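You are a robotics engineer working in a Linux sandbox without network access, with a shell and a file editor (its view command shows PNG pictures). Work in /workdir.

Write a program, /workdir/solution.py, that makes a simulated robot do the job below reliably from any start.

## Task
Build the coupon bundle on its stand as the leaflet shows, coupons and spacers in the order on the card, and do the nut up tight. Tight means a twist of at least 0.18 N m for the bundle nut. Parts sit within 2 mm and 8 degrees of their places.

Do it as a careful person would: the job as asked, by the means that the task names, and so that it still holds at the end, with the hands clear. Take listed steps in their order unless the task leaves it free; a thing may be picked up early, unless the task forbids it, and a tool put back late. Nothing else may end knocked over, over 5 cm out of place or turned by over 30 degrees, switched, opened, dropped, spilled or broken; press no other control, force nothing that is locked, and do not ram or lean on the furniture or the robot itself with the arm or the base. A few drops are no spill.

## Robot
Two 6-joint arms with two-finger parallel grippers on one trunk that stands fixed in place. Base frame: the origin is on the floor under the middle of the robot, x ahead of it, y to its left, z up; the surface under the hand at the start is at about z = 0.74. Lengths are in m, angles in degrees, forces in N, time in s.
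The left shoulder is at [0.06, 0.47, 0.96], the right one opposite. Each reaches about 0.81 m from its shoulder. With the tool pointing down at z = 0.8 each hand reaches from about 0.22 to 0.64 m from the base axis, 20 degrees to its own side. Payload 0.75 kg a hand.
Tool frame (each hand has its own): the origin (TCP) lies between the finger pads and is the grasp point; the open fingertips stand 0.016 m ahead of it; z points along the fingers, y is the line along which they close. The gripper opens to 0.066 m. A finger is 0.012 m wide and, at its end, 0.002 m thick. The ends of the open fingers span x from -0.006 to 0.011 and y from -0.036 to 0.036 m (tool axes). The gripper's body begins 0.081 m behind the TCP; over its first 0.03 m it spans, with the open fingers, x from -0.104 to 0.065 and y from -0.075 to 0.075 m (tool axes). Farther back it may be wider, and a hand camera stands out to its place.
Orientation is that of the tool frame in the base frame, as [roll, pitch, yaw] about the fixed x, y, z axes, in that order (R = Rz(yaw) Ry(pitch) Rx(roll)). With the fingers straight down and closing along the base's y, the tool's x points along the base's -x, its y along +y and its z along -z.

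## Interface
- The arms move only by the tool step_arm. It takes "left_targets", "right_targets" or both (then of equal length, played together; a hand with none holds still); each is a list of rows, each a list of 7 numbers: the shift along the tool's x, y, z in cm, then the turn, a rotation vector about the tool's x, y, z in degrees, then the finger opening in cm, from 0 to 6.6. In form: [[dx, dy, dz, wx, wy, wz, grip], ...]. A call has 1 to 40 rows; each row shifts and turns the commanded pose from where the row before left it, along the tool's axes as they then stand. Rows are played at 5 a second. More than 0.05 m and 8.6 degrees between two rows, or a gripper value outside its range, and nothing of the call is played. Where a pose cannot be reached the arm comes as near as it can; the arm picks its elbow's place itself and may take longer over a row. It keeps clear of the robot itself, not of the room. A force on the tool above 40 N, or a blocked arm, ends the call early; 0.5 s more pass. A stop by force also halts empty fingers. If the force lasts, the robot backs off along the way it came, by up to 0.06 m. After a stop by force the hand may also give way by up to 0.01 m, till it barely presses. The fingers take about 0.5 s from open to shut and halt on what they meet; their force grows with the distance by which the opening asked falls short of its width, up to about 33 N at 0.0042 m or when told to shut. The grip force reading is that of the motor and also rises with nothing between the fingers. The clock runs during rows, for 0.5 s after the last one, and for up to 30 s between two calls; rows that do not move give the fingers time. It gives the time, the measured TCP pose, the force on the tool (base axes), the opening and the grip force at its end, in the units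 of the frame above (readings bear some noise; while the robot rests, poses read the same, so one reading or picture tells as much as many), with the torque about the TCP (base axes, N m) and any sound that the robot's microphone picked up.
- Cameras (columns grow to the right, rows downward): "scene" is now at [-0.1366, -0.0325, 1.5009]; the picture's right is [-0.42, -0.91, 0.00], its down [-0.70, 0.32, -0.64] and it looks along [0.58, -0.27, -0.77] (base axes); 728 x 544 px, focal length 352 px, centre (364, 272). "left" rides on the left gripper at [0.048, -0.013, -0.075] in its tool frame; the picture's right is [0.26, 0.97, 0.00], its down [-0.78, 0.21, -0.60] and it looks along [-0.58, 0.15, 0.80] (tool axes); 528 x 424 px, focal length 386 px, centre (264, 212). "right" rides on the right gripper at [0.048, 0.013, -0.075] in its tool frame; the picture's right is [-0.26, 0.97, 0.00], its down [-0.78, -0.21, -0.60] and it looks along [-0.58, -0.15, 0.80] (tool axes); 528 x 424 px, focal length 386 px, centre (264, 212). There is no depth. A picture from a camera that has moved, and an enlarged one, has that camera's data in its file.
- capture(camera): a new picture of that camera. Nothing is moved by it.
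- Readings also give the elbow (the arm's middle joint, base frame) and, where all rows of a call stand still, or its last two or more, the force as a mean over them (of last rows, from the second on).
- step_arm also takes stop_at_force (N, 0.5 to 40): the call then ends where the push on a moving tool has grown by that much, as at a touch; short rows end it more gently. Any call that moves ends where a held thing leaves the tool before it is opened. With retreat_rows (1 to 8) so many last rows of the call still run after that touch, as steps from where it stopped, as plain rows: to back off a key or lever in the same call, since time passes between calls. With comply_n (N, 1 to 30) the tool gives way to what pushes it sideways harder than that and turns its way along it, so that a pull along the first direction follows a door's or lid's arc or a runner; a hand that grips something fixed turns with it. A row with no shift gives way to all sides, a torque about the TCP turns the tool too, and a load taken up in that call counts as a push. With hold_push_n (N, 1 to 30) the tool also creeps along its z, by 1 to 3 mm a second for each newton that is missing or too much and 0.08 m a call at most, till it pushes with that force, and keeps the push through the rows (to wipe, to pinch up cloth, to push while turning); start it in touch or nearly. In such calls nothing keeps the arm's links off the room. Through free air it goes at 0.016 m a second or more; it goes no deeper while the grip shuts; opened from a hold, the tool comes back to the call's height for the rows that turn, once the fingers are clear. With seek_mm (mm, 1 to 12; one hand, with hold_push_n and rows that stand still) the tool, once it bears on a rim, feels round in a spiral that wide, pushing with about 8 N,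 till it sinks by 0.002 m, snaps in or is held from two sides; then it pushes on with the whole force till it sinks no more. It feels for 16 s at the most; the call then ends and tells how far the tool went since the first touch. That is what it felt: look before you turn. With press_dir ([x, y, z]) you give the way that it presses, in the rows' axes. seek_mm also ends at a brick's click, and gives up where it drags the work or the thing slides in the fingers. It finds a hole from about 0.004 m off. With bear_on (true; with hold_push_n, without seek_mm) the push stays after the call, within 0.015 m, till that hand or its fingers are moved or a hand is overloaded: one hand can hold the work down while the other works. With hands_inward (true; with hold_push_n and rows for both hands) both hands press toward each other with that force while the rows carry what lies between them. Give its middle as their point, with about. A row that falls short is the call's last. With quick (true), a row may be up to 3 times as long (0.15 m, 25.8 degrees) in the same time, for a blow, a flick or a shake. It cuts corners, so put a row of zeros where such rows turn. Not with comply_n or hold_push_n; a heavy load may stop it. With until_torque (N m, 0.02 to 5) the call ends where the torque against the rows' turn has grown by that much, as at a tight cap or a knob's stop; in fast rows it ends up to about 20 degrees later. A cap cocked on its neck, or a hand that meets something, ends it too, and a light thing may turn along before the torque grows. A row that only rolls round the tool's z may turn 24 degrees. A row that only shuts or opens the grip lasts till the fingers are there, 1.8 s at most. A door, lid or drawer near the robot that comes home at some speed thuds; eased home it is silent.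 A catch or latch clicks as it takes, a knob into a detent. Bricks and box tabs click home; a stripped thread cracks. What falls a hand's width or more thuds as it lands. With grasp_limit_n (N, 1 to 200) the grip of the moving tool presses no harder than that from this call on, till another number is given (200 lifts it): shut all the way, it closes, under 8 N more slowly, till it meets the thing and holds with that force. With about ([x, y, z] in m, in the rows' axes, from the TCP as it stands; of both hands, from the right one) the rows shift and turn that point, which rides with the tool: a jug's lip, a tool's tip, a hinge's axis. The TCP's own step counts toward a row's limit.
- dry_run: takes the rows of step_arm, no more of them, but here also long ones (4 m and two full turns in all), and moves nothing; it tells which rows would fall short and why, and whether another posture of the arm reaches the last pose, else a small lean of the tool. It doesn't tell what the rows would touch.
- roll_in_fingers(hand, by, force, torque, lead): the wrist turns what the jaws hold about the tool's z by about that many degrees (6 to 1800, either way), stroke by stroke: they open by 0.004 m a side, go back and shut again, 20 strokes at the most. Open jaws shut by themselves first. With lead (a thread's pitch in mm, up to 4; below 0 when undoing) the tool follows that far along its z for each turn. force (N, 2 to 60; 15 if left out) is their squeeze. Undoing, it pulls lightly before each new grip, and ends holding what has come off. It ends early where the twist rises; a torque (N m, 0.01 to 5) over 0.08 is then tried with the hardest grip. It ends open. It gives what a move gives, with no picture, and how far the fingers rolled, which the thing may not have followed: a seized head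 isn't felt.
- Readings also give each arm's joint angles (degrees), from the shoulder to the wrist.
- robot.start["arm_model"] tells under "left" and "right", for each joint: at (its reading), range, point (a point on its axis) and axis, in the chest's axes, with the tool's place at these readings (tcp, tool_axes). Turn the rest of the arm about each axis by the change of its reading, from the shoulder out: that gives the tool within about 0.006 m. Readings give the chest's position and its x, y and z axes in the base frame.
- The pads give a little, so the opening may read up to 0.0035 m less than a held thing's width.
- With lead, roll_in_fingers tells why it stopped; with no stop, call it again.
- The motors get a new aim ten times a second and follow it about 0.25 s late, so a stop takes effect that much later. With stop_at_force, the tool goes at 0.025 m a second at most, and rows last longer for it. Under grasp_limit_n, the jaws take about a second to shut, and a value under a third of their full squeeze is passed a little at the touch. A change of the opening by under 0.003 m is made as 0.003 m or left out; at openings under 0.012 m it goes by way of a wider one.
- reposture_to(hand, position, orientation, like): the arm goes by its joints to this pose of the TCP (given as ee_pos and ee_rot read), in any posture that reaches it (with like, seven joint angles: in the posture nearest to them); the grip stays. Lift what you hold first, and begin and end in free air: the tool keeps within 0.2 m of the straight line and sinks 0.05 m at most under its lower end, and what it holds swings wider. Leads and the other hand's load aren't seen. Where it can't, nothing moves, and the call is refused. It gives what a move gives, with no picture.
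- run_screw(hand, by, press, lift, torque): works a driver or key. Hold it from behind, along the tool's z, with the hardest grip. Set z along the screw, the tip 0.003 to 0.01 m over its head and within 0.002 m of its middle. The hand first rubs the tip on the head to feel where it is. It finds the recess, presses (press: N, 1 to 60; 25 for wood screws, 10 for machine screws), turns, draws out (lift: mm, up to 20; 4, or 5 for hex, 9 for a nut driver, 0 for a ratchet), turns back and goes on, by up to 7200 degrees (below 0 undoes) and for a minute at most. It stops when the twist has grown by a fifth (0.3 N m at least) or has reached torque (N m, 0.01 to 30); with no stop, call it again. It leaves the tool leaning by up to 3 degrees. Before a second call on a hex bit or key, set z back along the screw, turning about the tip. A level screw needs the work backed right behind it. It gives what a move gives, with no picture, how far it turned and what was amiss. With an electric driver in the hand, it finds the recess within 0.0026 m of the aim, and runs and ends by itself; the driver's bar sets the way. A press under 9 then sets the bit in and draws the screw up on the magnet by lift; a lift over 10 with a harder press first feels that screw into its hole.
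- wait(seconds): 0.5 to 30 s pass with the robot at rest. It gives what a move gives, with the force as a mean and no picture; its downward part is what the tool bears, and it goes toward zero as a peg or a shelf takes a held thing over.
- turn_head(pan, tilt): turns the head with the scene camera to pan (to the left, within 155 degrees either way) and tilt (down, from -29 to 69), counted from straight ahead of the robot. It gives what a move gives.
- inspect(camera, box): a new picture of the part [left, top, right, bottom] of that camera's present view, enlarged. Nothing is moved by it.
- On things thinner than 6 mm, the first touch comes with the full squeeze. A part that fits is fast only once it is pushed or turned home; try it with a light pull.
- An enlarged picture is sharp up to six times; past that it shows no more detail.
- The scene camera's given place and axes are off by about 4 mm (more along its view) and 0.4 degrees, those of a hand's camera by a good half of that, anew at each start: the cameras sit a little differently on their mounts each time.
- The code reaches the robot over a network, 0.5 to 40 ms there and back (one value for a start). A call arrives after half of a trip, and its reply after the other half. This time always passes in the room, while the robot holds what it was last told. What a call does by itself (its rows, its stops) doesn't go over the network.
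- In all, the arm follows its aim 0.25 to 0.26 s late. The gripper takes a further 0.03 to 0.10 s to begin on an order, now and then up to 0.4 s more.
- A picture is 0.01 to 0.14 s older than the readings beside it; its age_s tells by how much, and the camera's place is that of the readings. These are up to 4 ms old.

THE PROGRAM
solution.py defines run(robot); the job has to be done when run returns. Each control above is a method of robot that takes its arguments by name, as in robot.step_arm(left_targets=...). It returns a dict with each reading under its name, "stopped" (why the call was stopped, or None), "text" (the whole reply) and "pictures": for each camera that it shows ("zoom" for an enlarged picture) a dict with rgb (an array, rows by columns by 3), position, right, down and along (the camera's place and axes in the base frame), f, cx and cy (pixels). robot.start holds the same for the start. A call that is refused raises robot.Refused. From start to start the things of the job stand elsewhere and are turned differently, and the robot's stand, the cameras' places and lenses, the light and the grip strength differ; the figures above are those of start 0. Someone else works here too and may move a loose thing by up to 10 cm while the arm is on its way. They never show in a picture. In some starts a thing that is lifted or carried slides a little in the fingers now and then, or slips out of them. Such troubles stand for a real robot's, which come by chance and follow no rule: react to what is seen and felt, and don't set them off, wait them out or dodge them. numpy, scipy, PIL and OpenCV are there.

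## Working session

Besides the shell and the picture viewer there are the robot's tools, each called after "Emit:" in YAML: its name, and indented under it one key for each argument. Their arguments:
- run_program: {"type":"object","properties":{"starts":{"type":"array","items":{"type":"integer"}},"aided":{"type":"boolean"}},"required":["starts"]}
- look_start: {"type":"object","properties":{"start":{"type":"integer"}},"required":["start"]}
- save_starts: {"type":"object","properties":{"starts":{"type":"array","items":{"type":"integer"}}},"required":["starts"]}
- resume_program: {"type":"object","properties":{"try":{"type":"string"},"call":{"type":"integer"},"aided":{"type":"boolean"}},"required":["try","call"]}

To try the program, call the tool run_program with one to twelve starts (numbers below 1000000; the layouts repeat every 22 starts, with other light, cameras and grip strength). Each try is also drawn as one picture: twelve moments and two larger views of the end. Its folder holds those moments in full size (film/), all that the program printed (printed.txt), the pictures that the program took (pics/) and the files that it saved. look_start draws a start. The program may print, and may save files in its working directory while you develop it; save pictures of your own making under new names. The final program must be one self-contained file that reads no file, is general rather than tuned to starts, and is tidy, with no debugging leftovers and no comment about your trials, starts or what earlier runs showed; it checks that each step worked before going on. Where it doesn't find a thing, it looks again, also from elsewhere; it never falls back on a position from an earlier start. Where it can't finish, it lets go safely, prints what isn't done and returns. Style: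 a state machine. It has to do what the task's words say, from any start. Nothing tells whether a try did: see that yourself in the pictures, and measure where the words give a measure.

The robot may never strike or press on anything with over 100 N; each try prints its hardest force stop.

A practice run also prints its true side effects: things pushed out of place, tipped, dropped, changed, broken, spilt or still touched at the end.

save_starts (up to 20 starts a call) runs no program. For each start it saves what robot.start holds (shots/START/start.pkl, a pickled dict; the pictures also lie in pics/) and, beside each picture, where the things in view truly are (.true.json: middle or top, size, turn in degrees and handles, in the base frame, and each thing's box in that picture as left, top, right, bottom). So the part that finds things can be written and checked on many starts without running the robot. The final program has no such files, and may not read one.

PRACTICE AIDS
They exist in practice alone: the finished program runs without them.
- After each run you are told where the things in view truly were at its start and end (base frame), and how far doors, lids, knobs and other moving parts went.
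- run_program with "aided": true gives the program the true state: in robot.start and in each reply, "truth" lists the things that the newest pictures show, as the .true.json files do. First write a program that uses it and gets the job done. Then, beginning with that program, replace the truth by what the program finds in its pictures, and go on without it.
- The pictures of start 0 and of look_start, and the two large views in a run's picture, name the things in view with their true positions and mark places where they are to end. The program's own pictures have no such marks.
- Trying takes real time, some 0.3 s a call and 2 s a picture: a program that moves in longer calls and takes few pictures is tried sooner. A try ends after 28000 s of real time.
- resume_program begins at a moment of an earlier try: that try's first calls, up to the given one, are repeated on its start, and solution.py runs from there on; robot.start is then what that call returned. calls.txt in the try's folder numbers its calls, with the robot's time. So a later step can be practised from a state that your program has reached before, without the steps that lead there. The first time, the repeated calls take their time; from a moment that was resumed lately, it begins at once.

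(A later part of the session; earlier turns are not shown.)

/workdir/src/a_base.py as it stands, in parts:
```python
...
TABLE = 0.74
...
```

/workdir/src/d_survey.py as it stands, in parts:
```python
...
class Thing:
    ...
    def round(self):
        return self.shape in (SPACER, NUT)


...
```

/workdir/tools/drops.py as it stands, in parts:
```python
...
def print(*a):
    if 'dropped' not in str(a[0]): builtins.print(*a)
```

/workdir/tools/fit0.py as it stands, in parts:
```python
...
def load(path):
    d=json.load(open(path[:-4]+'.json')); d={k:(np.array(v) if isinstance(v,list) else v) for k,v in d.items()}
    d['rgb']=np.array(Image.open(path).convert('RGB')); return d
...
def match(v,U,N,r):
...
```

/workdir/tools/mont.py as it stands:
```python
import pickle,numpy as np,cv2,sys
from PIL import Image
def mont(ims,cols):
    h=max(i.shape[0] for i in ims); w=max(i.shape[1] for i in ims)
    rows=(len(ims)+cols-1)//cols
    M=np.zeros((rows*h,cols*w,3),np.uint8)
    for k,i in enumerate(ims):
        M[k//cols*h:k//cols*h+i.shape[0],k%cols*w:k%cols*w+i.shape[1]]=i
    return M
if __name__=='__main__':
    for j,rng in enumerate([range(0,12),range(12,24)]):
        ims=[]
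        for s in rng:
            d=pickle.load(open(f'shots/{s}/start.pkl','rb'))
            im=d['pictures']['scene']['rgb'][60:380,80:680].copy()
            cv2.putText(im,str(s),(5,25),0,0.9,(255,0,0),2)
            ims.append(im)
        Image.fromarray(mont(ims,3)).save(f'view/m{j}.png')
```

Emit:
run_program:
  starts: [110,111,112,113,114,115,116,117,118,119,120,121]
  aided: true

```text
start 110: the program ran to its end; ended at 2930 s after 1595 calls; force stops 0; side effects: none; picture: runs/031_start110/film.png
truly, at the start (base frame, m): coupon stand middle [0.556, -0.143, 0.798], turned -96.0 degrees; end plate middle [0.502, -0.029, 0.756], turned -21.0 degrees; plastic spacer middle [0.528, -0.273, 0.744], turned 36.0 degrees; copper coupon middle [0.441, 0.039, 0.756], turned -20.0 degrees; brass spacer middle [0.599, -0.239, 0.744], turned -172.0 degrees; bronze coupon middle [0.546, 0.095, 0.756], turned -18.0 degrees; brass spacer middle [0.344, -0.391, 0.75], turned -78.0 degrees; brass coupon middle [0.456, 0.08, 0.756], turned -21.0 degrees; blued steel coupon middle [0.517, 0.012, 0.756], turned -19.0 degrees; cast iron coupon middle [0.426, -0.002, 0.756], turned -22.0 degrees; steel spacer middle [0.6, -0.328, 0.744], turned -131.0 degrees; aluminium coupon middle [0.531, 0.053, 0.756], turned -20.0 degrees; plastic spacer middle [0.572, -0.434, 0.744], turned 132.0 degrees; end plate middle [0.471, 0.122, 0.756], turned -19.0 degrees; bundle nut middle [0.529, -0.631, 0.747], turned -117.0 degrees; spacer board middle [0.383, -0.333, 0.743], turned -125.0 degrees
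truly, at the end (base frame, m): coupon stand middle [0.27, -0.002, 0.798], turned -107.0 degrees; end plate middle [0.271, -0.002, 0.76], turned -107.0 degrees; copper coupon middle [0.271, -0.002, 0.771], turned 73.0 degrees; brass spacer middle [0.271, -0.003, 0.788], turned 134.0 degrees; bronze coupon middle [0.271, -0.003, 0.782], turned -107.0 degrees; brass coupon middle [0.178, 0.016, 0.742], turned 103.0 degrees; plastic spacer middle [0.271, -0.002, 0.823], turned -82.0 degrees; blued steel coupon middle [0.2, 0.014, 0.744], turned -70.0 degrees; cast iron coupon middle [0.191, -0.027, 0.743], turned 172.0 degrees; steel spacer middle [0.271, -0.003, 0.804], turned -173.0 degrees; aluminium coupon middle [0.27, -0.002, 0.817], turned -106.0 degrees; plastic spacer middle [0.271, -0.003, 0.796], turned 110.0 degrees; end plate middle [0.481, -0.139, 0.742], turned -67.0 degrees; bundle nut middle [0.27, -0.002, 0.848], turned 161.0 degrees; spacer board middle [0.383, -0.333, 0.743], turned -125.0 degrees
160 fetch_stand: the left arm stopped: stopped in row 7 (left hand): the held thing left the tool; the commanded pose is now th
380 check: the red end plate is not in its place on the stand
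683 examine: the gold spacer is not where it was seen
756 align: the left arm stopped: stopped in row 8 (left hand): the held thing left the tool; the commanded pose is now th
857 check: the gold coupon is not in its place on the stand
943 look_around: no gold coupon is found within reach
1029 look_around: no gold coupon is found within reach
1112 look_around: no gold coupon is found within reach
LOST gold coupon
1262 check: the blue coupon is not in its place on the stand
1348 look_around: no blue coupon is found within reach
1431 look_around: no blue coupon is found within reach
1513 look_around: no blue coupon is found within reach
1594 look_around: no blue coupon is found within reach
LOST blue coupon
1734 check: the black coupon is not in its place on the stand
1818 look_around: no black coupon is found within reach
1900 look_around: no black coupon is found within reach
1982 look_around: no black coupon is found within reach
2068 look_around: no black coupon is found within reach
LOST black coupon
2582 check_nut: the nut is not on the stud
2716 look_around: no nut is found within reach
2800 look_around: no nut is found within reach
2865 fetch_stand: the stud was missed
2921 fetch_stand: the stud was missed
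Not done: the stud was missed. Not on the stand: -. The nut is not known to be tight.
stack 12 cpu 681 wall 9703

start 111: the program ran to its end; ended at 2047 s after 1090 calls; force stops 0; side effects: cb grey on the floor; picture: runs/031_start111/film.png
truly, at the start (base frame, m): coupon stand middle [0.59, -0.106, 0.798], turned -104.0 degrees; end plate middle [0.493, 0.016, 0.756], turned -6.0 degrees; plastic spacer middle [0.577, -0.252, 0.744], turned 101.0 degrees; copper coupon middle [0.417, 0.067, 0.756], turned -5.0 degrees; brass spacer middle [0.598, -0.32, 0.744], turned -115.0 degrees; bronze coupon middle [0.504, 0.148, 0.756], turned -3.0 degrees; brass spacer middle [0.616, -0.237, 0.744], turned 175.0 degrees; brass coupon middle [0.42, 0.111, 0.756], turned -6.0 degrees; plastic spacer middle [0.681, -0.29, 0.744], turned 143.0 degrees; blued steel coupon middle [0.496, 0.06, 0.756], turned -4.0 degrees; cast iron coupon middle [0.413, 0.023, 0.756], turned -7.0 degrees; steel spacer middle [0.437, -0.302, 0.747], turned 125.0 degrees; aluminium coupon middle [0.5, 0.104, 0.756], turned -5.0 degrees; plastic spacer middle [0.432, -0.201, 0.744], turned -50.0 degrees; end plate middle [0.424, 0.154, 0.756], turned -4.0 degrees; bundle nut middle [0.468, -0.101, 0.747], turned 121.0 degrees
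truly, at the end (base frame, m): 
441 pick: the gold spacer was missed
939 check: the grey spacer is not in its place on the stand
1088 look_around: no grey spacer is found
1176 look_around: no grey spacer is found within reach
1260 look_around: no grey spacer is found within reach
1343 look_around: no grey spacer is found within reach
1426 look_around: no grey spacer is found within reach
1510 look_around: no grey spacer is found within reach
LOST grey spacer
1726 run_down: the nut is not between the fingers
1769 run_down: the nut is not between the fingers
1874 run_down: the nut is not between the fingers
1931 run_down: the nut is not between the fingers
2036 run_down: the nut is not between the fingers
Not done: the nut is not between the fingers. Not on the stand: -. The nut is not known to be tight.
stack 14 cpu 524 wall 8886

start 112: the program ran to its end; ended at 2616 s after 1629 calls; force stops 0; side effects: none; picture: runs/031_start112/film.png
truly, at the start (base frame, m): coupon stand middle [0.382, -0.23, 0.798], turned 69.0 degrees; end plate middle [0.524, -0.068, 0.756], turned -7.0 degrees; plastic spacer middle [0.469, -0.251, 0.744], turned -111.0 degrees; copper coupon middle [0.449, -0.016, 0.756], turned -6.0 degrees; bronze coupon middle [0.538, 0.063, 0.756], turned -4.0 degrees; brass spacer middle [0.523, -0.241, 0.744], turned 106.0 degrees; brass coupon middle [0.454, 0.028, 0.756], turned -7.0 degrees; blued steel coupon middle [0.529, -0.024, 0.756], turned -5.0 degrees; steel spacer middle [0.597, -0.201, 0.744], turned -115.0 degrees; cast iron coupon middle [0.445, -0.06, 0.756], turned -8.0 degrees; steel spacer middle [0.681, -0.208, 0.744], turned 69.0 degrees; aluminium coupon middle [0.533, 0.019, 0.756],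 turned -6.0 degrees; plastic spacer middle [0.507, -0.569, 0.744], turned 32.0 degrees; end plate middle [0.458, 0.071, 0.756], turned -5.0 degrees; bundle nut middle [0.663, -0.458, 0.747], turned 19.0 degrees; spacer board middle [0.51, -0.4, 0.743], turned -90.0 degrees
truly, at the end (base frame, m): coupon stand middle [0.283, 0.003, 0.798], turned -134.0 degrees; end plate middle [0.283, 0.003, 0.832], turned -134.0 degrees; copper coupon middle [0.283, 0.003, 0.771], turned -134.0 degrees; bronze coupon middle [0.518, 0.06, 0.754], turned 4.0 degrees; brass coupon middle [0.283, 0.003, 0.79], turned 46.0 degrees; blued steel coupon middle [0.283, 0.003, 0.801], turned -134.0 degrees; cast iron coupon middle [0.283, 0.003, 0.812], turned -134.0 degrees; steel spacer middle [0.283, 0.003, 0.818], turned 28.0 degrees; aluminium coupon middle [0.175, 0.022, 0.742], turned -111.0 degrees; end plate middle [0.283, 0.003, 0.76], turned 46.0 degrees; bundle nut middle [0.283, 0.003, 0.848], turned -23.0 degrees; spacer board middle [0.51, -0.4, 0.743], turned -90.0 degrees
216 check: the red end plate is not in its place on the stand
441 pick: the hand does not get down to the brown coupon
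472 pick: the hand does not get down to the brown coupon
506 pick: the hand does not get down to the brown coupon
539 pick: the hand does not get down to the brown coupon
574 pick: the hand does not get down to the brown coupon
LOST brown coupon
713 align: the right arm stopped: stopped in row 21 (right hand): the held thing left the tool; the commanded pose is now
1104 check: the silver coupon is not in its place on the stand
1190 look_around: no silver coupon is found within reach
1276 look_around: no silver coupon is found within reach
1357 look_around: no silver coupon is found within reach
1442 look_around: no silver coupon is found within reach
LOST silver coupon
1446 look_around: no white spacer is found
1558 pick: the right arm stopped: stopped in row 3 (right hand): the held thing left the tool; the commanded pose is now 
2291 check_nut: the nut is not on the stud
2423 look_around: no nut is found within reach
2507 look_around: no nut is found within reach
2555 fetch_stand: the stud was missed
2606 fetch_stand: the stud was missed
Not done: the stud was missed. Not on the stand: -. The nut is not known to be tight.
stack 13 cpu 552 wall 11866

start 113: the program ran to its end; ended at 2559 s after 1456 calls; force stops 0; side effects: cb white on the floor; picture: runs/031_start113/film.png
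truly, at the start (base frame, m): coupon stand middle [0.443, 0.073, 0.798], turned -33.0 degrees; end plate middle [0.631, 0.304, 0.756], turned 36.0 degrees; plastic spacer middle [0.427, -0.103, 0.744], turned 95.0 degrees; copper coupon middle [0.541, 0.291, 0.756], turned 37.0 degrees; brass spacer middle [0.602, 0.056, 0.744], turned 90.0 degrees; bronze coupon middle [0.552, 0.409, 0.756], turned 39.0 degrees; brass coupon middle [0.514, 0.326, 0.756], turned 36.0 degrees; plastic spacer middle [0.399, -0.042, 0.744], turned -50.0 degrees; blued steel coupon middle [0.605, 0.339, 0.756], turned 38.0 degrees; cast iron coupon middle [0.567, 0.256, 0.756], turned 35.0 degrees; steel spacer middle [0.47, -0.129, 0.744], turned -167.0 degrees; aluminium coupon middle [0.578, 0.374, 0.756], turned 37.0 degrees; end plate middle [0.488, 0.361, 0.756], turned 38.0 degrees; bundle nut middle [0.625, -0.247, 0.747], turned -94.0 degrees; ribbed board middle [0.559, 0.333, 0.747], turned -53.0 degrees; spacer board middle [0.56, -0.1, 0.743], turned -90.0 degrees
truly, at the end (base frame, m): coupon stand middle [0.249, -0.005, 0.798], turned -103.0 degrees; end plate middle [0.25, -0.004, 0.827], turned 77.0 degrees; copper coupon middle [0.25, -0.005, 0.771], turned 77.0 degrees; bronze coupon middle [0.249, -0.005, 0.782], turned 78.0 degrees; brass coupon middle [0.25, -0.005, 0.793], turned -104.0 degrees; blued steel coupon middle [0.25, -0.005, 0.804], turned 77.0 degrees; cast iron coupon middle [0.25, -0.004, 0.815], turned 78.0 degrees; end plate middle [0.25, -0.005, 0.76], turned 77.0 degrees; bundle nut middle [0.249, -0.005, 0.848], turned -129.0 degrees
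254 check: the white spacer is not in its place on the stand
980 align: the left arm stopped: stopped in row 14 (left hand): the held thing left the tool; the commanded pose is now t
1056 check: the silver coupon is not in its place on the stand
1156 look_around: no silver coupon is found within reach
1252 look_around: no silver coupon is found within reach
1347 look_around: no silver coupon is found within reach
LOST silver coupon
1470 check: the white spacer is not in its place on the stand
1555 look_around: no white spacer is found within reach
1637 look_around: no white spacer is found within reach
1720 look_around: no white spacer is found within reach
1803 look_around: no white spacer is found within reach
LOST white spacer
2251 check_nut: the nut is not on the stud
2373 look_around: no nut is found within reach
2453 look_around: no nut is found within reach
2497 fetch_stand: the stud was missed
2550 fetch_stand: the stud was missed
Not done: the stud was missed. Not on the stand: -. The nut is not known to be tight.
stack 13 cpu 547 wall 10477

start 114: the program ran to its end; ended at 3048 s after 1544 calls; force stops 0; side effects: none; picture: runs/031_start114/film.png
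truly, at the start (base frame, m): coupon stand middle [0.576, 0.043, 0.798], turned 44.0 degrees; end plate middle [0.595, 0.17, 0.756], turned 5.0 degrees; plastic spacer middle [0.57, -0.311, 0.744], turned 113.0 degrees; copper coupon middle [0.511, 0.205, 0.756], turned 6.0 degrees; brass spacer middle [0.474, -0.092, 0.744], turned 41.0 degrees; bronze coupon middle [0.582, 0.301, 0.756], turned 8.0 degrees; brass spacer middle [0.543, -0.257, 0.744], turned 21.0 degrees; brass coupon middle [0.507, 0.249, 0.756], turned 5.0 degrees; plastic spacer middle [0.446, -0.263, 0.744], turned 7.0 degrees; blued steel coupon middle [0.591, 0.213, 0.756], turned 7.0 degrees; steel spacer middle [0.6, -0.115, 0.75], turned 15.0 degrees; cast iron coupon middle [0.515, 0.162, 0.756], turned 4.0 degrees; steel spacer middle [0.482, -0.222, 0.744], turned -106.0 degrees; aluminium coupon middle [0.586, 0.257, 0.756], turned 6.0 degrees; plastic spacer middle [0.481, 0.083, 0.744], turned 24.0 degrees; end plate middle [0.502, 0.293, 0.756], turned 7.0 degrees
truly, at the end (base frame, m): coupon stand middle [0.304, -0.005, 0.798], turned -92.0 degrees; end plate middle [0.305, -0.005, 0.76], turned 88.0 degrees; copper coupon middle [0.305, -0.004, 0.771], turned 88.0 degrees; bronze coupon middle [0.305, -0.005, 0.782], turned 89.0 degrees; brass coupon middle [0.279, 0.11, 0.742], turned 119.0 degrees; blued steel coupon middle [0.305, -0.005, 0.793], turned 88.0 degrees; cast iron coupon middle [0.515, 0.162, 0.756], turned 4.0 degrees; aluminium coupon middle [0.586, 0.257, 0.756], turned 6.0 degrees; plastic spacer middle [0.259, 0.0, 0.744], turned -61.0 degrees; end plate middle [0.502, 0.293, 0.756], turned 7.0 degrees; bundle nut middle [0.345, -0.349, 0.747],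 turned 127.0 degrees
213 check: the red end plate is not in its place on the stand
364 check: the white spacer is not in its place on the stand
475 pick: the left arm stopped: stopped in row 4 (left hand): the held thing left the tool; the commanded pose is now th
721 look_around: no gold spacer is found within reach
805 look_around: no gold spacer is found within reach
889 look_around: no gold spacer is found within reach
975 look_around: no gold spacer is found within reach
1062 look_around: no gold spacer is found within reach
LOST gold spacer
1237 check: the white spacer is not in its place on the stand
1425 look_around: no white spacer is found within reach
1603 look_around: no white spacer is found within reach
1868 look_around: no white spacer is found within reach
2143 look_around: no white spacer is found within reach
LOST white spacer
2255 check: the blue coupon is not in its place on the stand
2338 look_around: no blue coupon is found within reach
2420 look_around: no blue coupon is found within reach
2502 look_around: no blue coupon is found within reach
2582 look_around: no blue coupon is found within reach
LOST blue coupon
2696 check: the grey spacer is not in its place on the stand
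2790 check: the grey spacer is not in its place on the stand
2876 check: the grey spacer is not in its place on the stand
2963 look_around: no grey spacer is found within reach
3044 look_around: no grey spacer is found within reach
Not done: no grey spacer is found within reach. Not on the stand: grey spacer, black coupon, grey spacer, silver coupon, white spacer, red end plate. The nut is not known to be tight.
stack 6 cpu 733 wall 8534

start 115: the program ran to its end; ended at 2603 s after 1375 calls; force stops 0; side effects: none; picture: runs/031_start115/film.png
truly, at the start (base frame, m): coupon stand middle [0.33, 0.11, 0.798], turned 3.0 degrees; end plate middle [0.525, 0.231, 0.756], turned 5.0 degrees; copper coupon middle [0.441, 0.266, 0.756], turned 6.0 degrees; brass spacer middle [0.493, 0.112, 0.744], turned 68.0 degrees; bronze coupon middle [0.511, 0.362, 0.756], turned 8.0 degrees; brass coupon middle [0.436, 0.31, 0.756], turned 5.0 degrees; plastic spacer middle [0.556, -0.22, 0.744], turned 20.0 degrees; blued steel coupon middle [0.52, 0.275, 0.756], turned 7.0 degrees; cast iron coupon middle [0.445, 0.223, 0.756], turned 4.0 degrees; steel spacer middle [0.435, -0.285, 0.744], turned -52.0 degrees; aluminium coupon middle [0.516, 0.319, 0.756], turned 6.0 degrees; plastic spacer middle [0.627, -0.04, 0.744], turned -176.0 degrees; end plate middle [0.431, 0.354, 0.756], turned 7.0 degrees; bundle nut middle [0.629, -0.233, 0.747], turned 170.0 degrees; ribbed board middle [0.478, 0.292, 0.747], turned -84.0 degrees; spacer board middle [0.51, -0.1, 0.743], turned -90.0 degrees
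truly, at the end (base frame, m): coupon stand middle [0.286, -0.003, 0.798], turned -90.0 degrees; end plate middle [0.286, -0.003, 0.76], turned 90.0 degrees; bronze coupon middle [0.286, -0.003, 0.779], turned 90.0 degrees; brass coupon middle [0.286, -0.003, 0.79], turned 90.0 degrees; steel spacer middle [0.283, -0.052, 0.744], turned 72.0 degrees; cast iron coupon middle [0.286, -0.003, 0.809], turned 90.0 degrees; aluminium coupon middle [0.208, 0.052, 0.743], turned -168.0 degrees; end plate middle [0.431, 0.354, 0.756], turned 7.0 degrees; bundle nut middle [0.629, -0.233, 0.747], turned 170.0 degrees
284 check: the white spacer is not in its place on the stand
424 check: the orange coupon is not in its place on the stand
509 look_around: no orange coupon is found within reach
596 look_around: no orange coupon is found within reach
683 look_around: no orange coupon is found within reach
772 look_around: no orange coupon is found within reach
LOST orange coupon
845 check: the gold spacer is not in its place on the stand
930 look_around: no gold spacer is found
1255 check: the blue coupon is not in its place on the stand
1342 look_around: no blue coupon is found within reach
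1426 look_around: no blue coupon is found within reach
1508 look_around: no blue coupon is found within reach
1591 look_around: no blue coupon is found within reach
LOST blue coupon
1827 check: the grey spacer is not in its place on the stand
1921 look_around: no grey spacer is found within reach
2026 look_around: no grey spacer is found within reach
2116 look_around: no grey spacer is found within reach
2207 look_around: no grey spacer is found within reach
LOST grey spacer
2277 check: the silver coupon is not in its place on the stand
2359 look_around: no silver coupon is found within reach
2441 look_around: no silver coupon is found within reach
2518 look_around: no silver coupon is found within reach
2598 look_around: no silver coupon is found within reach
Not done: no silver coupon is found within reach. Not on the stand: silver coupon, white spacer, red end plate. The nut is not known to be tight.
stack 9 cpu 573 wall 7512

start 116: the program ran to its end; ended at 3177 s after 1601 calls; force stops 0; side effects: none; picture: runs/031_start116/film.png
truly, at the start (base frame, m): coupon stand middle [0.527, -0.188, 0.798], turned 1.0 degrees; end plate middle [0.485, -0.016, 0.756], turned 8.0 degrees; plastic spacer middle [0.642, -0.151, 0.744], turned 136.0 degrees; copper coupon middle [0.399, 0.014, 0.756], turned 9.0 degrees; brass spacer middle [0.551, -0.359, 0.75], turned -124.0 degrees; bronze coupon middle [0.464, 0.114, 0.756], turned 11.0 degrees; brass spacer middle [0.486, -0.283, 0.744], turned 170.0 degrees; brass coupon middle [0.392, 0.058, 0.756], turned 8.0 degrees; blued steel coupon middle [0.478, 0.027, 0.756], turned 10.0 degrees; steel spacer middle [0.316, -0.415, 0.744], turned 102.0 degrees; cast iron coupon middle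 [0.406, -0.029, 0.756], turned 7.0 degrees; steel spacer middle [0.579, -0.287, 0.744], turned -178.0 degrees; aluminium coupon middle [0.471, 0.071, 0.756], turned 9.0 degrees; plastic spacer middle [0.599, -0.372, 0.744], turned -60.0 degrees; end plate middle [0.385, 0.101, 0.756], turned 10.0 degrees; bundle nut middle [0.418, -0.422, 0.747], turned 116.0 degrees
truly, at the end (base frame, m): coupon stand middle [0.246, 0.001, 0.798], turned -89.0 degrees; end plate middle [0.291, 0.013, 0.742], turned -89.0 degrees; copper coupon middle [0.306, -0.047, 0.742], turned -113.0 degrees; bronze coupon middle [0.246, 0.001, 0.779], turned -90.0 degrees; brass coupon middle [0.246, 0.001, 0.79], turned -89.0 degrees; blued steel coupon middle [0.246, 0.001, 0.801], turned 91.0 degrees; cast iron coupon middle [0.246, 0.001, 0.814], turned -90.0 degrees; aluminium coupon middle [0.249, 0.015, 0.821], turned 143.0 degrees; plastic spacer middle [0.246, 0.001, 0.834], turned -120.0 degrees; end plate middle [0.246, 0.001, 0.76], turned 91.0 degrees; bundle nut middle [0.418, -0.422, 0.747], turned 116.0 degrees; spacer board middle [0.51, -0.4, 0.743], turned -90.0 degrees
528 check: the brown coupon is not in its place on the stand
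614 look_around: no brown coupon is found within reach
700 look_around: no brown coupon is found within reach
785 look_around: no brown coupon is found within reach
866 look_around: no brown coupon is found within reach
LOST brown coupon
995 check: the gold coupon is not in its place on the stand
1461 check: the silver coupon is not in its place on the stand
1545 look_around: no silver coupon is found within reach
1626 look_around: no silver coupon is found within reach
1708 look_around: no silver coupon is found within reach
1790 look_around: no silver coupon is found within reach
LOST silver coupon
1903 check: the white spacer is not in its place on the stand
2089 look_around: no white spacer is found within reach
2273 look_around: no white spacer is found within reach
2388 examine: the white spacer is not where it was seen
2580 look_around: no white spacer is found within reach
LOST white spacer
2680 check: the red end plate is not in its place on the stand
2805 look_around: no red end plate is found within reach
2928 look_around: no red end plate is found within reach
3052 look_around: no red end plate is found within reach
3172 look_around: no red end plate is found within reach
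Not done: no red end plate is found within reach. Not on the stand: red end plate. The nut is not known to be tight.
stack 11 cpu 837 wall 9058

start 117: the program ran to its end; ended at 2217 s after 1172 calls; force stops 0; side effects: none; picture: runs/031_start117/film.png
truly, at the start (base frame, m): coupon stand middle [0.335, 0.129, 0.798], turned -30.0 degrees; end plate middle [0.616, 0.242, 0.756], turned 10.0 degrees; plastic spacer middle [0.396, -0.171, 0.744], turned 21.0 degrees; copper coupon middle [0.53, 0.271, 0.756], turned 11.0 degrees; brass spacer middle [0.435, -0.091, 0.744], turned -150.0 degrees; bronze coupon middle [0.592, 0.372, 0.756], turned 13.0 degrees; brass spacer middle [0.458, 0.148, 0.744], turned 63.0 degrees; brass coupon middle [0.521, 0.314, 0.756], turned 10.0 degrees; plastic spacer middle [0.553, 0.025, 0.744], turned 46.0 degrees; blued steel coupon middle [0.608, 0.286, 0.756], turned 12.0 degrees; steel spacer middle [0.445, -0.261, 0.744], turned 156.0 degrees; cast iron coupon middle [0.538, 0.227, 0.756], turned 9.0 degrees; steel spacer middle [0.589, -0.05, 0.744], turned 170.0 degrees; aluminium coupon middle [0.6, 0.329, 0.756], turned 11.0 degrees; plastic spacer middle [0.505, 0.091, 0.744], turned -7.0 degrees; end plate middle [0.513, 0.357, 0.756], turned 12.0 degrees
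truly, at the end (base frame, m): coupon stand middle [0.308, -0.008, 0.798], turned -83.0 degrees; end plate middle [0.309, -0.008, 0.76], turned 97.0 degrees; copper coupon middle [0.308, -0.008, 0.771], turned 97.0 degrees; brass coupon middle [0.308, -0.008, 0.793], turned 98.0 degrees; blued steel coupon middle [0.608, 0.286, 0.756], turned 12.0 degrees; cast iron coupon middle [0.538, 0.227, 0.756], turned 9.0 degrees; aluminium coupon middle [0.6, 0.329, 0.756], turned 11.0 degrees; end plate middle [0.513, 0.357, 0.756], turned 12.0 degrees; bundle nut middle [0.397, -0.232, 0.747], turned -70.0 degrees
47 fetch_stand: the left arm stopped: stopped in row 9 (left hand): the held thing left the tool; the commanded pose is now th
330 check: the white spacer is not in its place on the stand
501 check: the gold spacer is not in its place on the stand
588 check: the gold spacer is not in its place on the stand
678 look_around: no gold spacer is found within reach
766 look_around: no gold spacer is found within reach
847 look_around: no gold spacer is found within reach
LOST gold spacer
927 check: the brown coupon is not in its place on the stand
1015 look_around: no brown coupon is found within reach
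1096 look_around: no brown coupon is found within reach
1178 look_around: no brown coupon is found within reach
1266 look_around: no brown coupon is found within reach
1348 look_around: no brown coupon is found within reach
LOST brown coupon
1352 look_around: no gold spacer is found
1442 look_around: no gold spacer is found within reach
1525 look_around: no gold spacer is found within reach
1605 look_around: no gold spacer is found within reach
1690 look_around: no gold spacer is found within reach
1768 look_around: no gold spacer is found within reach
LOST gold spacer
1884 check: the gold coupon is not in its place on the stand
1966 look_around: no gold coupon is found within reach
2052 look_around: no gold coupon is found within reach
2135 look_around: no gold coupon is found within reach
2213 look_around: no gold coupon is found within reach
Not done: no gold coupon is found within reach. Not on the stand: gold coupon, white spacer, blue coupon, grey spacer, black coupon, grey spacer, silver coupon, white spacer, red end plate. The nut is not known to be tight.
stack 3 cpu 517 wall 6568

start 118: the program ran to its end; ended at 3323 s after 1686 calls; force stops 0; side effects: cb white on the floor; picture: runs/031_start118/film.png
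truly, at the start (base frame, m): coupon stand middle [0.499, -0.023, 0.798], turned 73.0 degrees; end plate middle [0.496, 0.174, 0.756], turned -12.0 degrees; plastic spacer middle [0.418, 0.001, 0.744], turned -154.0 degrees; copper coupon middle [0.426, 0.232, 0.756], turned -11.0 degrees; brass spacer middle [0.378, -0.026, 0.744], turned -139.0 degrees; bronze coupon middle [0.522, 0.303, 0.756], turned -9.0 degrees; brass spacer middle [0.489, 0.075, 0.744], turned -84.0 degrees; brass coupon middle [0.435, 0.275, 0.756], turned -12.0 degrees; plastic spacer middle [0.595, -0.063, 0.744], turned 37.0 degrees; blued steel coupon middle [0.505, 0.217, 0.756], turned -10.0 degrees; steel spacer middle [0.38, -0.308, 0.744], turned 21.0 degrees; cast iron coupon middle [0.418, 0.189, 0.756], turned -13.0 degrees; aluminium coupon middle [0.513, 0.26, 0.756], turned -11.0 degrees; plastic spacer middle [0.582, 0.043, 0.744], turned -134.0 degrees; end plate middle [0.444, 0.319, 0.756], turned -10.0 degrees; bundle nut middle [0.459, -0.42, 0.747], turned 127.0 degrees
truly, at the end (base frame, m): 
344 check: the white spacer is not in its place on the stand
525 check: the gold spacer is not in its place on the stand
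640 look_around: no gold spacer is found
787 look_around: no gold spacer is found within reach
925 look_around: no gold spacer is found within reach
1120 look_around: no gold spacer is found within reach
1264 look_around: no gold spacer is found within reach
1405 look_around: no gold spacer is found within reach
LOST gold spacer
1525 check: the white spacer is not in its place on the stand
1750 check: the black coupon is not in its place on the stand
2007 look_around: no white spacer is found
2089 look_around: no white spacer is found within reach
2167 look_around: no white spacer is found within reach
2248 look_around: no white spacer is found within reach
2327 look_around: no white spacer is found within reach
2405 look_around: no white spacer is found within reach
LOST white spacer
2751 check_nut: the nut is not on the stud
2984 look_around: no nut is found within reach
3150 look_around: no nut is found within reach
3232 fetch_stand: the stud was missed
3313 fetch_stand: the stud was missed
Not done: the stud was missed. Not on the stand: -. The nut is not known to be tight.
stack 13 cpu 781 wall 10937

start 119: the program ran to its end; ended at 2707 s after 1439 calls; force stops 0; side effects: none; picture: runs/031_start119/film.png
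truly, at the start (base frame, m): coupon stand middle [0.569, -0.112, 0.798], turned -64.0 degrees; end plate middle [0.512, 0.053, 0.756], turned 11.0 degrees; plastic spacer middle [0.447, -0.125, 0.744], turned -79.0 degrees; copper coupon middle [0.424, 0.079, 0.756], turned 12.0 degrees; brass spacer middle [0.376, -0.377, 0.744], turned 126.0 degrees; bronze coupon middle [0.484, 0.182, 0.756], turned 14.0 degrees; brass spacer middle [0.462, -0.073, 0.744], turned 36.0 degrees; brass coupon middle [0.415, 0.122, 0.756], turned 11.0 degrees; plastic spacer middle [0.572, -0.354, 0.747], turned 31.0 degrees; blued steel coupon middle [0.503, 0.096, 0.756], turned 13.0 degrees; steel spacer middle [0.479, -0.166, 0.744], turned 84.0 degrees; cast iron coupon middle [0.433, 0.036, 0.756], turned 10.0 degrees; steel spacer middle [0.393, -0.269, 0.744], turned 167.0 degrees; aluminium coupon middle [0.494, 0.139, 0.756], turned 12.0 degrees; plastic spacer middle [0.379, -0.052, 0.744], turned -169.0 degrees; end plate middle [0.406, 0.165, 0.756], turned 13.0 degrees
truly, at the end (base frame, m): coupon stand middle [0.274, 0.068, 0.798], turned -90.0 degrees; end plate middle [0.512, 0.053, 0.756], turned 11.0 degrees; copper coupon middle [0.274, 0.069, 0.771], turned 91.0 degrees; bronze coupon middle [0.415, 0.154, 0.756], turned 25.0 degrees; brass coupon middle [0.274, 0.068, 0.79], turned 90.0 degrees; blued steel coupon middle [0.211, 0.003, 0.742], turned -140.0 degrees; cast iron coupon middle [0.274, 0.068, 0.809], turned -90.0 degrees; aluminium coupon middle [0.352, 0.087, 0.742], turned 79.0 degrees; end plate middle [0.274, 0.068, 0.76], turned -90.0 degrees; bundle nut middle [0.601, -0.212, 0.747], turned -88.0 degrees
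402 check: the gold spacer is not in its place on the stand
552 look_around: no brown coupon is found within reach
629 look_around: no brown coupon is found within reach
705 look_around: no brown coupon is found within reach
783 look_around: no brown coupon is found within reach
855 look_around: no brown coupon is found within reach
LOST brown coupon
936 pick: the gold spacer was missed
1168 check: the blue coupon is not in its place on the stand
1242 look_around: no blue coupon is found within reach
1317 look_around: no blue coupon is found within reach
1389 look_around: no blue coupon is found within reach
1460 look_around: no blue coupon is found within reach
LOST blue coupon
1530 check: the grey spacer is not in its place on the stand
1620 look_around: no grey spacer is found
1692 look_around: no grey spacer is found within reach
1763 look_around: no grey spacer is found within reach
1899 look_around: no grey spacer is found within reach
1969 look_around: no grey spacer is found within reach
2040 look_around: no grey spacer is found within reach
LOST grey spacer
2102 pick: the hand does not get down to the white spacer
2227 check: the white spacer is not in its place on the stand
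2364 look_around: no white spacer is found within reach
2501 look_around: no white spacer is found within reach
2702 look_around: no white spacer is found within reach
Not done: no white spacer is found within reach. Not on the stand: white spacer, red end plate. The nut is not known to be tight.
stack 10 cpu 587 wall 8748

start 120: the program ran to its end; ended at 2724 s after 1381 calls; force stops 0; side effects: cb white on the floor; picture: runs/031_start120/film.png
truly, at the start (base frame, m): coupon stand middle [0.454, -0.054, 0.798], turned -43.0 degrees; end plate middle [0.537, 0.049, 0.756], turned -5.0 degrees; plastic spacer middle [0.662, -0.118, 0.744], turned 132.0 degrees; copper coupon middle [0.46, 0.098, 0.756], turned -4.0 degrees; brass spacer middle [0.512, -0.181, 0.744], turned 39.0 degrees; bronze coupon middle [0.545, 0.18, 0.756], turned -2.0 degrees; brass spacer middle [0.348, -0.154, 0.75], turned 5.0 degrees; brass coupon middle [0.463, 0.142, 0.756], turned -5.0 degrees; blued steel coupon middle [0.54, 0.093, 0.756], turned -3.0 degrees; cast iron coupon middle [0.457, 0.054, 0.756], turned -6.0 degrees; steel spacer middle [0.636, -0.161, 0.744], turned -140.0 degrees; aluminium coupon middle [0.542, 0.136, 0.756], turned -4.0 degrees; plastic spacer middle [0.565, -0.062, 0.744], turned 136.0 degrees; end plate middle [0.466, 0.186, 0.756], turned -3.0 degrees; bundle nut middle [0.554, -0.408, 0.747], turned -77.0 degrees; ribbed board middle [0.501, 0.117, 0.747], turned -94.0 degrees
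truly, at the end (base frame, m): 
332 pick: the gold spacer was missed
483 check: the brown coupon is not in its place on the stand
706 check: the gold coupon is not in its place on the stand
875 check: the white spacer is not in its place on the stand
1330 check: the silver coupon is not in its place on the stand
1418 look_around: no silver coupon is found within reach
1503 look_around: no silver coupon is found within reach
1591 look_around: no silver coupon is found within reach
1678 look_around: no silver coupon is found within reach
LOST silver coupon
1699 examine: the white spacer is not where it was seen
1730 examine: the white spacer is not where it was seen
1765 examine: the white spacer is not where it was seen
1915 examine: the white spacer is not where it was seen
1957 examine: the white spacer is not where it was seen
2102 examine: the white spacer is not where it was seen
LOST white spacer
2215 check: the red end plate is not in its place on the stand
2254 align: the stand is not where it was seen
2310 align: the stand is not where it was seen
2434 check: the red end plate is not in its place on the stand
2520 look_around: no red end plate is found within reach
LOST red end plate
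2555 align: the stand is not where it was seen
2567 recover: the right arm stopped: stopped in row 29 (right hand): the held thing left the tool; the commanded pose is now
2625 check_nut: the nut is not on the stud
2660 align: the stand is not where it was seen
2705 align: the stand is not where it was seen
Not done: the stand is not where it was seen. Not on the stand: -. The nut is not known to be tight.
stack 12 cpu 728 wall 8843

start 121: the program ran to its end; ended at 2501 s after 1488 calls; force stops 0; side effects: none; picture: runs/031_start121/film.png
truly, at the start (base frame, m): coupon stand middle [0.343, -0.216, 0.798], turned 133.0 degrees; end plate middle [0.448, 0.216, 0.756], turned -23.0 degrees; plastic spacer middle [0.475, -0.03, 0.744], turned -12.0 degrees; copper coupon middle [0.39, 0.287, 0.756], turned -22.0 degrees; brass spacer middle [0.342, -0.013, 0.744], turned 147.0 degrees; bronze coupon middle [0.497, 0.339, 0.756], turned -20.0 degrees; brass spacer middle [0.534, 0.063, 0.744], turned 180.0 degrees; brass coupon middle [0.406, 0.328, 0.756], turned -23.0 degrees; plastic spacer middle [0.572, 0.069, 0.744], turned 140.0 degrees; blued steel coupon middle [0.464, 0.257, 0.756], turned -21.0 degrees; steel spacer middle [0.477, 0.124, 0.744], turned -25.0 degrees; cast iron coupon middle [0.373, 0.246, 0.756], turned -24.0 degrees; steel spacer middle [0.553, -0.316, 0.744], turned 157.0 degrees; aluminium coupon middle [0.48, 0.298, 0.756], turned -22.0 degrees; plastic spacer middle [0.625, 0.069, 0.744], turned 114.0 degrees; end plate middle [0.422, 0.369, 0.756], turned -21.0 degrees
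truly, at the end (base frame, m): coupon stand middle [0.251, -0.005, 0.798], turned -91.0 degrees; end plate middle [0.252, -0.005, 0.76], turned -91.0 degrees; copper coupon middle [0.252, -0.005, 0.771], turned 90.0 degrees; brass spacer middle [0.266, -0.038, 0.765], turned 117.0 degrees; bronze coupon middle [0.476, 0.307, 0.759], turned -30.0 degrees; brass coupon middle [0.252, -0.005, 0.782], turned 89.0 degrees; blued steel coupon middle [0.251, -0.005, 0.793], turned 90.0 degrees; cast iron coupon middle [0.252, -0.005, 0.804], turned 89.0 degrees; aluminium coupon middle [0.474, 0.304, 0.756], turned -29.0 degrees; end plate middle [0.42, 0.369, 0.756], turned -20.0 degrees; bundle nut middle [0.46, 0.036, 0.747], turned 2.0 degrees; ribbed board middle [0.433, 0.293, 0.747], turned -111.0 degrees
215 check: the red end plate is not in its place on the stand
354 examine: the gold spacer is not where it was seen
456 check: the gold spacer is not in its place on the stand
604 thread: the brown coupon does not go on the stud
683 thread: the brown coupon does not go on the stud
763 thread: the brown coupon does not go on the stud
850 thread: the brown coupon does not go on the stud
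931 thread: the brown coupon does not go on the stud
LOST brown coupon
948 look_around: no gold spacer is found
1030 look_around: no gold spacer is found within reach
1109 look_around: no gold spacer is found within reach
1188 look_around: no gold spacer is found within reach
1267 look_around: no gold spacer is found within reach
1349 look_around: no gold spacer is found within reach
LOST gold spacer
1514 align: the left arm stopped: stopped in row 7 (left hand): the held thing left the tool; the commanded pose is now th
1790 check: the grey spacer is not in its place on the stand
1870 look_around: no grey spacer is found within reach
1946 look_around: no grey spacer is found within reach
2022 look_around: no grey spacer is found within reach
2100 look_around: no grey spacer is found within reach
LOST grey spacer
2104 look_around: no silver coupon is found
2183 look_around: no silver coupon is found within reach
2262 look_around: no silver coupon is found within reach
2342 look_around: no silver coupon is found within reach
2418 look_around: no silver coupon is found within reach
2497 look_around: no silver coupon is found within reach
Not done: no silver coupon is found within reach. Not on the stand: silver coupon, white spacer, red end plate. The nut is not known to be tight.
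stack 9 cpu 461 wall 8533
```

```bash
cd /workdir; cat > tools/t_drops.py <<'E'
"""t_drops.py RUNPREFIX : outcome of each drop"""
exec(open('/workdir/tools/dev.py').read())
import re
TRUE={'red end plate':'end plate','white spacer':'plastic spacer','gold spacer':'brass spacer','grey spacer':'steel spacer','orange coupon':'copper coupon','brown coupon':'bronze coupon','gold coupon':'brass coupon','blue coupon':'blued steel coupon','black coupon':'cast iron coupon','silver coupon':'aluminium coupon','nut':'bundle nut','stand':'coupon stand'}
def events(run):
    L=open(f'{run}/notes.txt').read().split('\n'); start,log=pickle.load(open(f'{run}/rec.pkl','rb')); part='stand'; ev=[]; stand=None; cur=None
    for l in L:
        m=re.match(r'\s*([\d.]+) #(\d+) (.*)',l)
        if not m: continue
        t,c,x=float(m[1]),int(m[2]),m[3]
        if x.startswith('examine '): part=' '.join(re.match(r'examine (.*?) (left|right)',x)[1].split()); side=re.match(r'examine (.*?) (left|right)',x)[2]
        if x.startswith('fetch_stand'): part='stand'
        if x.startswith('SETBACK') and ('dropped' in x or 'left the tool' in x):
            k=c-1
            while log[k][0]!='step_arm': k-=1
            h='left' if 'left_targets' in log[k][1] else 'right'
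            cur=dict(run=run,t=t,call=c,part=part,real='left the' in x,at=np.array(log[k][2][h+'_ee_pos']),sb=[],out='?'); ev.append(cur)
        elif x.startswith('SETBACK') and cur: cur['sb'].append(x[8:])
        if x.startswith('LOST') and cur: cur['out']='LOST'; cur['t1']=t; cur['c1']=c; cur=None
        if x.startswith('examine ') and cur and part!=cur['part']: cur['out']='ok'; cur['t1']=t; cur['c1']=c; cur=None
    for e in ev:
        seen=[]; before=[]; st=None
        for i,(n,kw,r) in enumerate(log[:e.get('c1',len(log))]):
            if isinstance(r,dict) and 'truth' in r:
                for th in r['truth']:
                    if th['name']=='coupon stand' and i<e['call']+25: st=th
                    if th['name']==TRUE[e['part']]:
                        key=tuple(th['centre'])
                        if i<e['call']: before.append(np.array(key))
                        elif all(norm(np.array(key)-b)>.004 for b in before) and not seen: seen.append(th)
        e['land']=seen[0] if seen else None; e['stand']=st
    return ev
if sys.argv[0].endswith('t_drops.py'):
    E=[e for run in sorted(glob.glob(f'/workdir/runs/{sys.argv[1]}*')) for e in events(run)]
    for e in E: e['d']=norm(e['at'][:2]-e['stand']['centre'][:2])
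    for e in sorted(E,key=lambda e:-e['d']):
        l=e['land']; print(e['run'].split('start')[1],int(e['t']),'REAL' if e['real'] else '',e['part'],f"d{e['d']*1000:.0f} z{(e['at'][2]-TABLE)*1000:.0f}",'->',l and (np.round((np.array(l['centre'])-[*e['stand']['centre'][:2],TABLE])*1000).astype(int).tolist(),int(l['tilt'])),e['out'],len(e['sb']) or '')
E
python3 tools/t_drops.py 031
```

```text
119 2138  white spacer d501 z50 -> ([330, -397, 27], 0) ? 4
120 2567 REAL nut d489 z47 -> ([243, -380, 32], 1) ? 
113 431  brown coupon d428 z55 -> ([276, 381, 32], 0) ok 
117 1793  gold coupon d367 z68 -> ([209, 323, 29], 1) ? 5
121 522  brown coupon d342 z56 -> ([225, 310, 28], 0) LOST 5
113 1878  nut d335 z47 -> ([316, -217, 31], 0) ? 5
118 587  brown coupon d332 z55 -> ([271, 240, 24], 1) ok 3
120 1175  grey spacer d319 z47 -> ([120, -340, 25], 1) ok 
113 597  gold coupon d297 z43 -> ([216, 270, 25], 0) ok 
121 1650  black coupon d273 z57 -> ([-6, 0, 168], 0) ok 
115 147  red end plate d270 z56 -> ([231, 225, 23], 0) ok 
110 602  brown coupon d269 z69 -> ([82, 157, 24], 1) ok 
114 1131  white spacer d267 z42 -> ([198, -243, 25], 0) LOST 5
111 473  gold spacer d264 z48 -> ([215, -216, 4], 180) ok 
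116 1182  grey spacer d255 z54 -> None ok 
115 1689  black coupon d245 z48 -> ([153, 235, 25], 0) ok 
116 365  gold spacer d241 z45 -> None ok 
118 47  stand d240 z171 -> ([211, -141, 104], 0) ok 
121 1514 REAL blue coupon d238 z56 -> ([171, 217, 36], 14) ok 
113 361  gold spacer d237 z42 -> ([274, 84, 4], 180) ok 
112 818  blue coupon d234 z53 -> ([236, -30, 20], 1) ok 
110 2138  silver coupon d231 z51 -> ([253, 48, 26], 1) ok 
112 1674  nut d229 z43 -> ([181, -217, 28], 0) ? 5
112 749  white spacer d213 z42 -> ([73, -247, 4], 180) ok 
116 1111  blue coupon d208 z57 -> None ok 
120 560  gold spacer d207 z46 -> ([175, -165, 30], 0) ok 
114 2172  blue coupon d206 z64 -> ([185, 130, 24], 18) LOST 5
117 193  red end plate d192 z49 -> ([186, 161, 30], 0) ok 
111 741  white spacer d184 z48 -> ([425, -303, 28], 0) ok 
112 408  brown coupon d183 z56 -> ([225, 58, 15], 15) LOST 5
111 625  gold spacer d181 z52 -> ([166, -147, 30], 1) ok 
115 1618  grey spacer d176 z46 -> ([61, -198, 28], 180) ok 
118 2468  nut d169 z43 -> None ? 5
115 982  gold spacer d167 z60 -> ([-12, 1, 165], 180) ok 
110 486  orange coupon d161 z59 -> ([-6, -1, 165], 0) ok 
119 895  gold spacer d155 z35 -> ([0, -185, 7], 90) ok 1
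112 1557 REAL white spacer d150 z29 -> ([56, -100, 35], 90) ok 
111 545  brown coupon d143 z63 -> ([162, 94, 31], 1) ok 
119 473  brown coupon d126 z74 -> None LOST 5
113 947  silver coupon d123 z90 -> ([113, 107, 2], 180) ? 
120 1072  black coupon d121 z72 -> ([140, 19, 32], 18) ok 
110 756 REAL gold coupon d120 z92 -> ([132, 59, 28], 15) ? 
119 155  red end plate d119 z94 -> ([104, 85, 31], 19) ok 
116 1821  white spacer d115 z76 -> ([67, -119, 4], 180) LOST 5
112 607  gold spacer d115 z51 -> ([36, -176, 32], 180) ok 
111 1022  black coupon d109 z74 -> ([115, 3, 27], 17) LOST 6
114 474 REAL orange coupon d108 z39 -> ([84, 92, 28], 180) ok 
118 1821  grey spacer d102 z84 -> None ok 
120 305  gold spacer d93 z87 -> ([69, -37, 4], 0) ok 1
116 1251  black coupon d91 z98 -> ([95, -24, 30], 1) ok 
112 712 REAL white spacer d89 z88 -> ([214, -569, 26], 0) ? 
110 2210  white spacer d89 z84 -> ([31, -122, 30], 0) ok 
116 241  white spacer d87 z98 -> ([-12, -117, 4], 180) ok 
113 723  blue coupon d80 z128 -> ([104, 62, 25], 180) ok 
120 995  grey spacer d79 z110 -> ([72, -62, 142], 0) ok 
116 433  brown coupon d74 z132 -> None LOST 5
118 210  red end plate d73 z133 -> ([107, 30, 30], 180) ok 
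111 331  white spacer d68 z110 -> ([30, -103, 4], 180) ok 
121 1378  gold coupon d64 z135 -> ([36, 92, 140], 0) ok 
114 450  orange coupon d64 z143 -> ([82, 81, 2], 180) ? 
110 2324  nut d62 z129 -> ([39, -83, 143], 0) ? 5
111 49  stand d61 z188 -> ([5, -13, 107], 3) ok 
113 520  gold spacer d61 z116 -> ([65, 31, 140], 0) ok 
114 630  gold spacer d59 z138 -> None LOST 5
113 798  grey spacer d57 z134 -> ([31, -68, 142], 0) ok 
111 1671  nut d57 z126 -> None ? 5
121 1441  white spacer d55 z117 -> ([374, 76, 28], 0) ok 
115 217  white spacer d51 z126 -> ([340, -38, 29], 0) ok 1
118 277  white spacer d50 z130 -> ([77, -33, 135], 0) ok 1
118 1682  black coupon d49 z142 -> None ok 1
110 100  stand d46 z174 -> ([3, -6, 58], 0) ? 
119 2071  silver coupon d44 z151 -> None ok 
111 1634  red end plate d43 z142 -> None ok 
117 267  white spacer d39 z143 -> ([197, 97, 27], 0) ok 1
116 936  gold coupon d34 z149 -> None ok 1
115 1762  grey spacer d33 z145 -> None LOST 5
114 145  red end plate d30 z154 -> ([72, 32, 140], 180) ok 1
121 390  gold spacer d28 z153 -> ([283, 68, 26], 0) ok 1
121 147  red end plate d28 z158 -> ([86, 27, 138], 0) ok 1
119 336  gold spacer d26 z156 -> ([101, -444, 29], 0) ok 1
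114 300  white spacer d25 z190 -> ([142, -260, 28], 0) ok 1
120 419  brown coupon d25 z162 -> ([56, 41, 138], 180) ok 1
111 870  grey spacer d22 z183 -> ([302, -228, -736], 0) ok 1
114 1093  gold coupon d20 z187 -> None ok 
112 1030  silver coupon d19 z175 -> None LOST 5
117 105  stand d18 z176 -> None ok 
118 1460  white spacer d17 z178 -> None ok 1
110 1192  blue coupon d17 z184 -> None LOST 5
120 2144  red end plate d16 z175 -> ([117, 40, 30], 0) LOST 5
113 1397  white spacer d16 z177 -> None LOST 5
120 800  white spacer d15 z159 -> ([33, 978, -733], 90) ok 1
112 151  red end plate d15 z161 -> ([88, 49, 28], 180) ok 1
116 48  stand d14 z170 -> ([8, 3, 95], 0) ok 
113 189  white spacer d13 z167 -> ([175, -102, 30], 0) ok 1
110 159 REAL stand d13 z169 -> ([8, -12, 99], 0) ok 
116 2610  red end plate d12 z167 -> None ? 5
114 2731  grey spacer d12 z179 -> ([155, 71, 22], 0) ? 4
117 47 REAL stand d11 z176 -> ([28, 33, 107], 1) ? 
118 1655  grey spacer d9 z179 -> None ok 
110 1662  black coupon d9 z184 -> None LOST 5
121 1722  grey spacer d8 z179 -> None LOST 5
115 804  gold spacer d8 z180 -> ([337, 120, 29], 0) ok 1
117 437  gold spacer d8 z181 -> ([149, 155, 28], 0) LOST 5
118 1434  gold coupon d8 z178 -> None ok 
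119 1102  blue coupon d8 z183 -> None LOST 5
116 1391  silver coupon d7 z178 -> None LOST 5
118 464  gold spacer d7 z166 -> ([241, 12, 29], 1) ok 1
116 313  orange coupon d6 z166 -> None ok 
119 1493  grey spacer d6 z177 -> ([120, -336, 30], 0) ok 1
110 792  gold coupon d5 z181 -> None LOST 4
115 360  orange coupon d5 z180 -> None LOST 5
110 2285  red end plate d5 z164 -> None ok 
110 316  red end plate d5 z170 -> ([103, 15, 30], 180) ok 1
115 1189  blue coupon d5 z180 -> None LOST 5
120 1257  silver coupon d5 z183 -> None LOST 5
113 980 REAL silver coupon d4 z179 -> ([-49, -1, 2], 180) LOST 4
115 2239  silver coupon d4 z180 -> None ? 5
120 2609  nut d4 z182 -> ([71, 112, 29], 180) ? 3
120 638  gold coupon d3 z184 -> ([-57, 39, 138], 0) ok 1
119 50  stand d0 z173 -> None ok 
```

```bash
cd /workdir; python3 - <<'E'
s=open('tools/t_drops.py').read()
a=s.index("    for e in ev:\n"); b=s.index("    return ev")
s=s[:a]+'''    for e in ev:
        seen=[]; st=None; others=[]; home=[]
        for i,(n,kw,r) in enumerate(log[:e.get('c1',len(log))]):
            if isinstance(r,dict) and 'truth' in r and r.get('pictures'):
                for th in r['truth']:
                    if th['name']=='coupon stand' and (i<e['call'] or e['part']=='stand' and not seen): st=th
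                    if th['name']==TRUE[e['part']]:
                        key=np.array(th['centre'])
                        if i<e['call']: home.append(key)
                        elif all(norm(key-b)>.002 for b in home) and not seen: seen.append({**th,'call':i+1})
        e['land']=seen[0] if seen else None; e['stand']=st
'''+s[b:]
s=s.replace("int(l['tilt'])),","int(l['tilt']),l['call']-e['call']),").replace("    for e in sorted(E,key=lambda e:-e['d']):\n","    for e in sorted(E,key=lambda e:-e['d']):\n        if len(sys.argv)>2 and not e['sb']: continue\n").replace("int(e['t']),","int(e['t']),'#%d'%e['call'],")
open('tools/t_drops.py','w').write(s)
E
python3 tools/t_drops.py 031 1 | grep -v "nut.*? 5\|ok 1$"; du -sh runs; df -h /workdir | tail -1
```

```text
119 2138 #1155  white spacer d501 z50 -> ([329, -396, 4], 0, 6) ? 4
117 1793 #944  gold coupon d367 z68 -> ([-8, 2, 165], 0, 24) ? 5
121 522 #298  brown coupon d342 z56 -> ([226, 309, 19], 0, 6) LOST 5
118 587 #326  brown coupon d332 z55 -> ([276, 238, 16], 0, 7) ok 3
114 1131 #613  white spacer d267 z42 -> ([198, -241, 4], 0, 6) LOST 5
114 2172 #1055  blue coupon d206 z64 -> ([185, 130, 5], 17, 7) LOST 5
112 408 #231  brown coupon d183 z56 -> ([223, 62, 15], 15, 7) LOST 5
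119 473 #259  brown coupon d126 z74 -> ([142, 80, 18], 6, 5) LOST 5
116 1821 #1005  white spacer d115 z76 -> ([-10, 0, 167], 180, 23) LOST 5
111 1022 #565  black coupon d109 z74 -> ([114, 4, 9], 16, 5) LOST 6
116 433 #242  brown coupon d74 z132 -> None LOST 5
114 630 #364  gold spacer d59 z138 -> ([35, 11, 7], 90, 6) LOST 5
115 1762 #959  grey spacer d33 z145 -> ([-3, -49, 4], 180, 5) LOST 5
112 1030 #661  silver coupon d19 z175 -> ([-118, 21, 2], 0, 4) LOST 5
110 1192 #649  blue coupon d17 z184 -> ([-69, 13, 4], 172, 4) LOST 5
120 2144 #1077  red end plate d16 z175 -> ([117, 40, 2], 0, 4) LOST 5
113 1397 #789  white spacer d16 z177 -> None LOST 5
116 2610 #1350  red end plate d12 z167 -> ([45, 12, 2], 0, 4) ? 5
114 2731 #1372  grey spacer d12 z179 -> ([156, 68, 4], 0, 4) ? 4
110 1662 #896  black coupon d9 z184 -> ([-78, -27, 3], 7, 4) LOST 5
121 1722 #1064  grey spacer d8 z179 -> None LOST 5
117 437 #237  gold spacer d8 z181 -> ([0, -11, 37], 0, 4) LOST 5
119 1102 #585  blue coupon d8 z183 -> ([-63, -65, 2], 0, 4) LOST 5
116 1391 #784  silver coupon d7 z178 -> ([2, 12, 85], 54, 4) LOST 5
110 792 #438  gold coupon d5 z181 -> ([-91, 16, 2], 0, 4) LOST 4
115 360 #203  orange coupon d5 z180 -> ([-84, 17, 2], 180, 4) LOST 5
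115 1189 #646  blue coupon d5 z180 -> ([-82, -20, 4], 175, 4) LOST 5
120 1257 #696  silver coupon d5 z183 -> ([0, 0, 97], 18, 4) LOST 5
113 980 #584 REAL silver coupon d4 z179 -> ([-49, -1, 2], 180, 4) LOST 4
115 2239 #1185  silver coupon d4 z180 -> ([-78, 55, 3], 4, 4) ? 5
120 2609 #1316  nut d4 z182 -> ([71, 111, 7], 180, 4) ? 3
3.2G	runs
/dev/vda        252G  4.7G   77G   6% /
```

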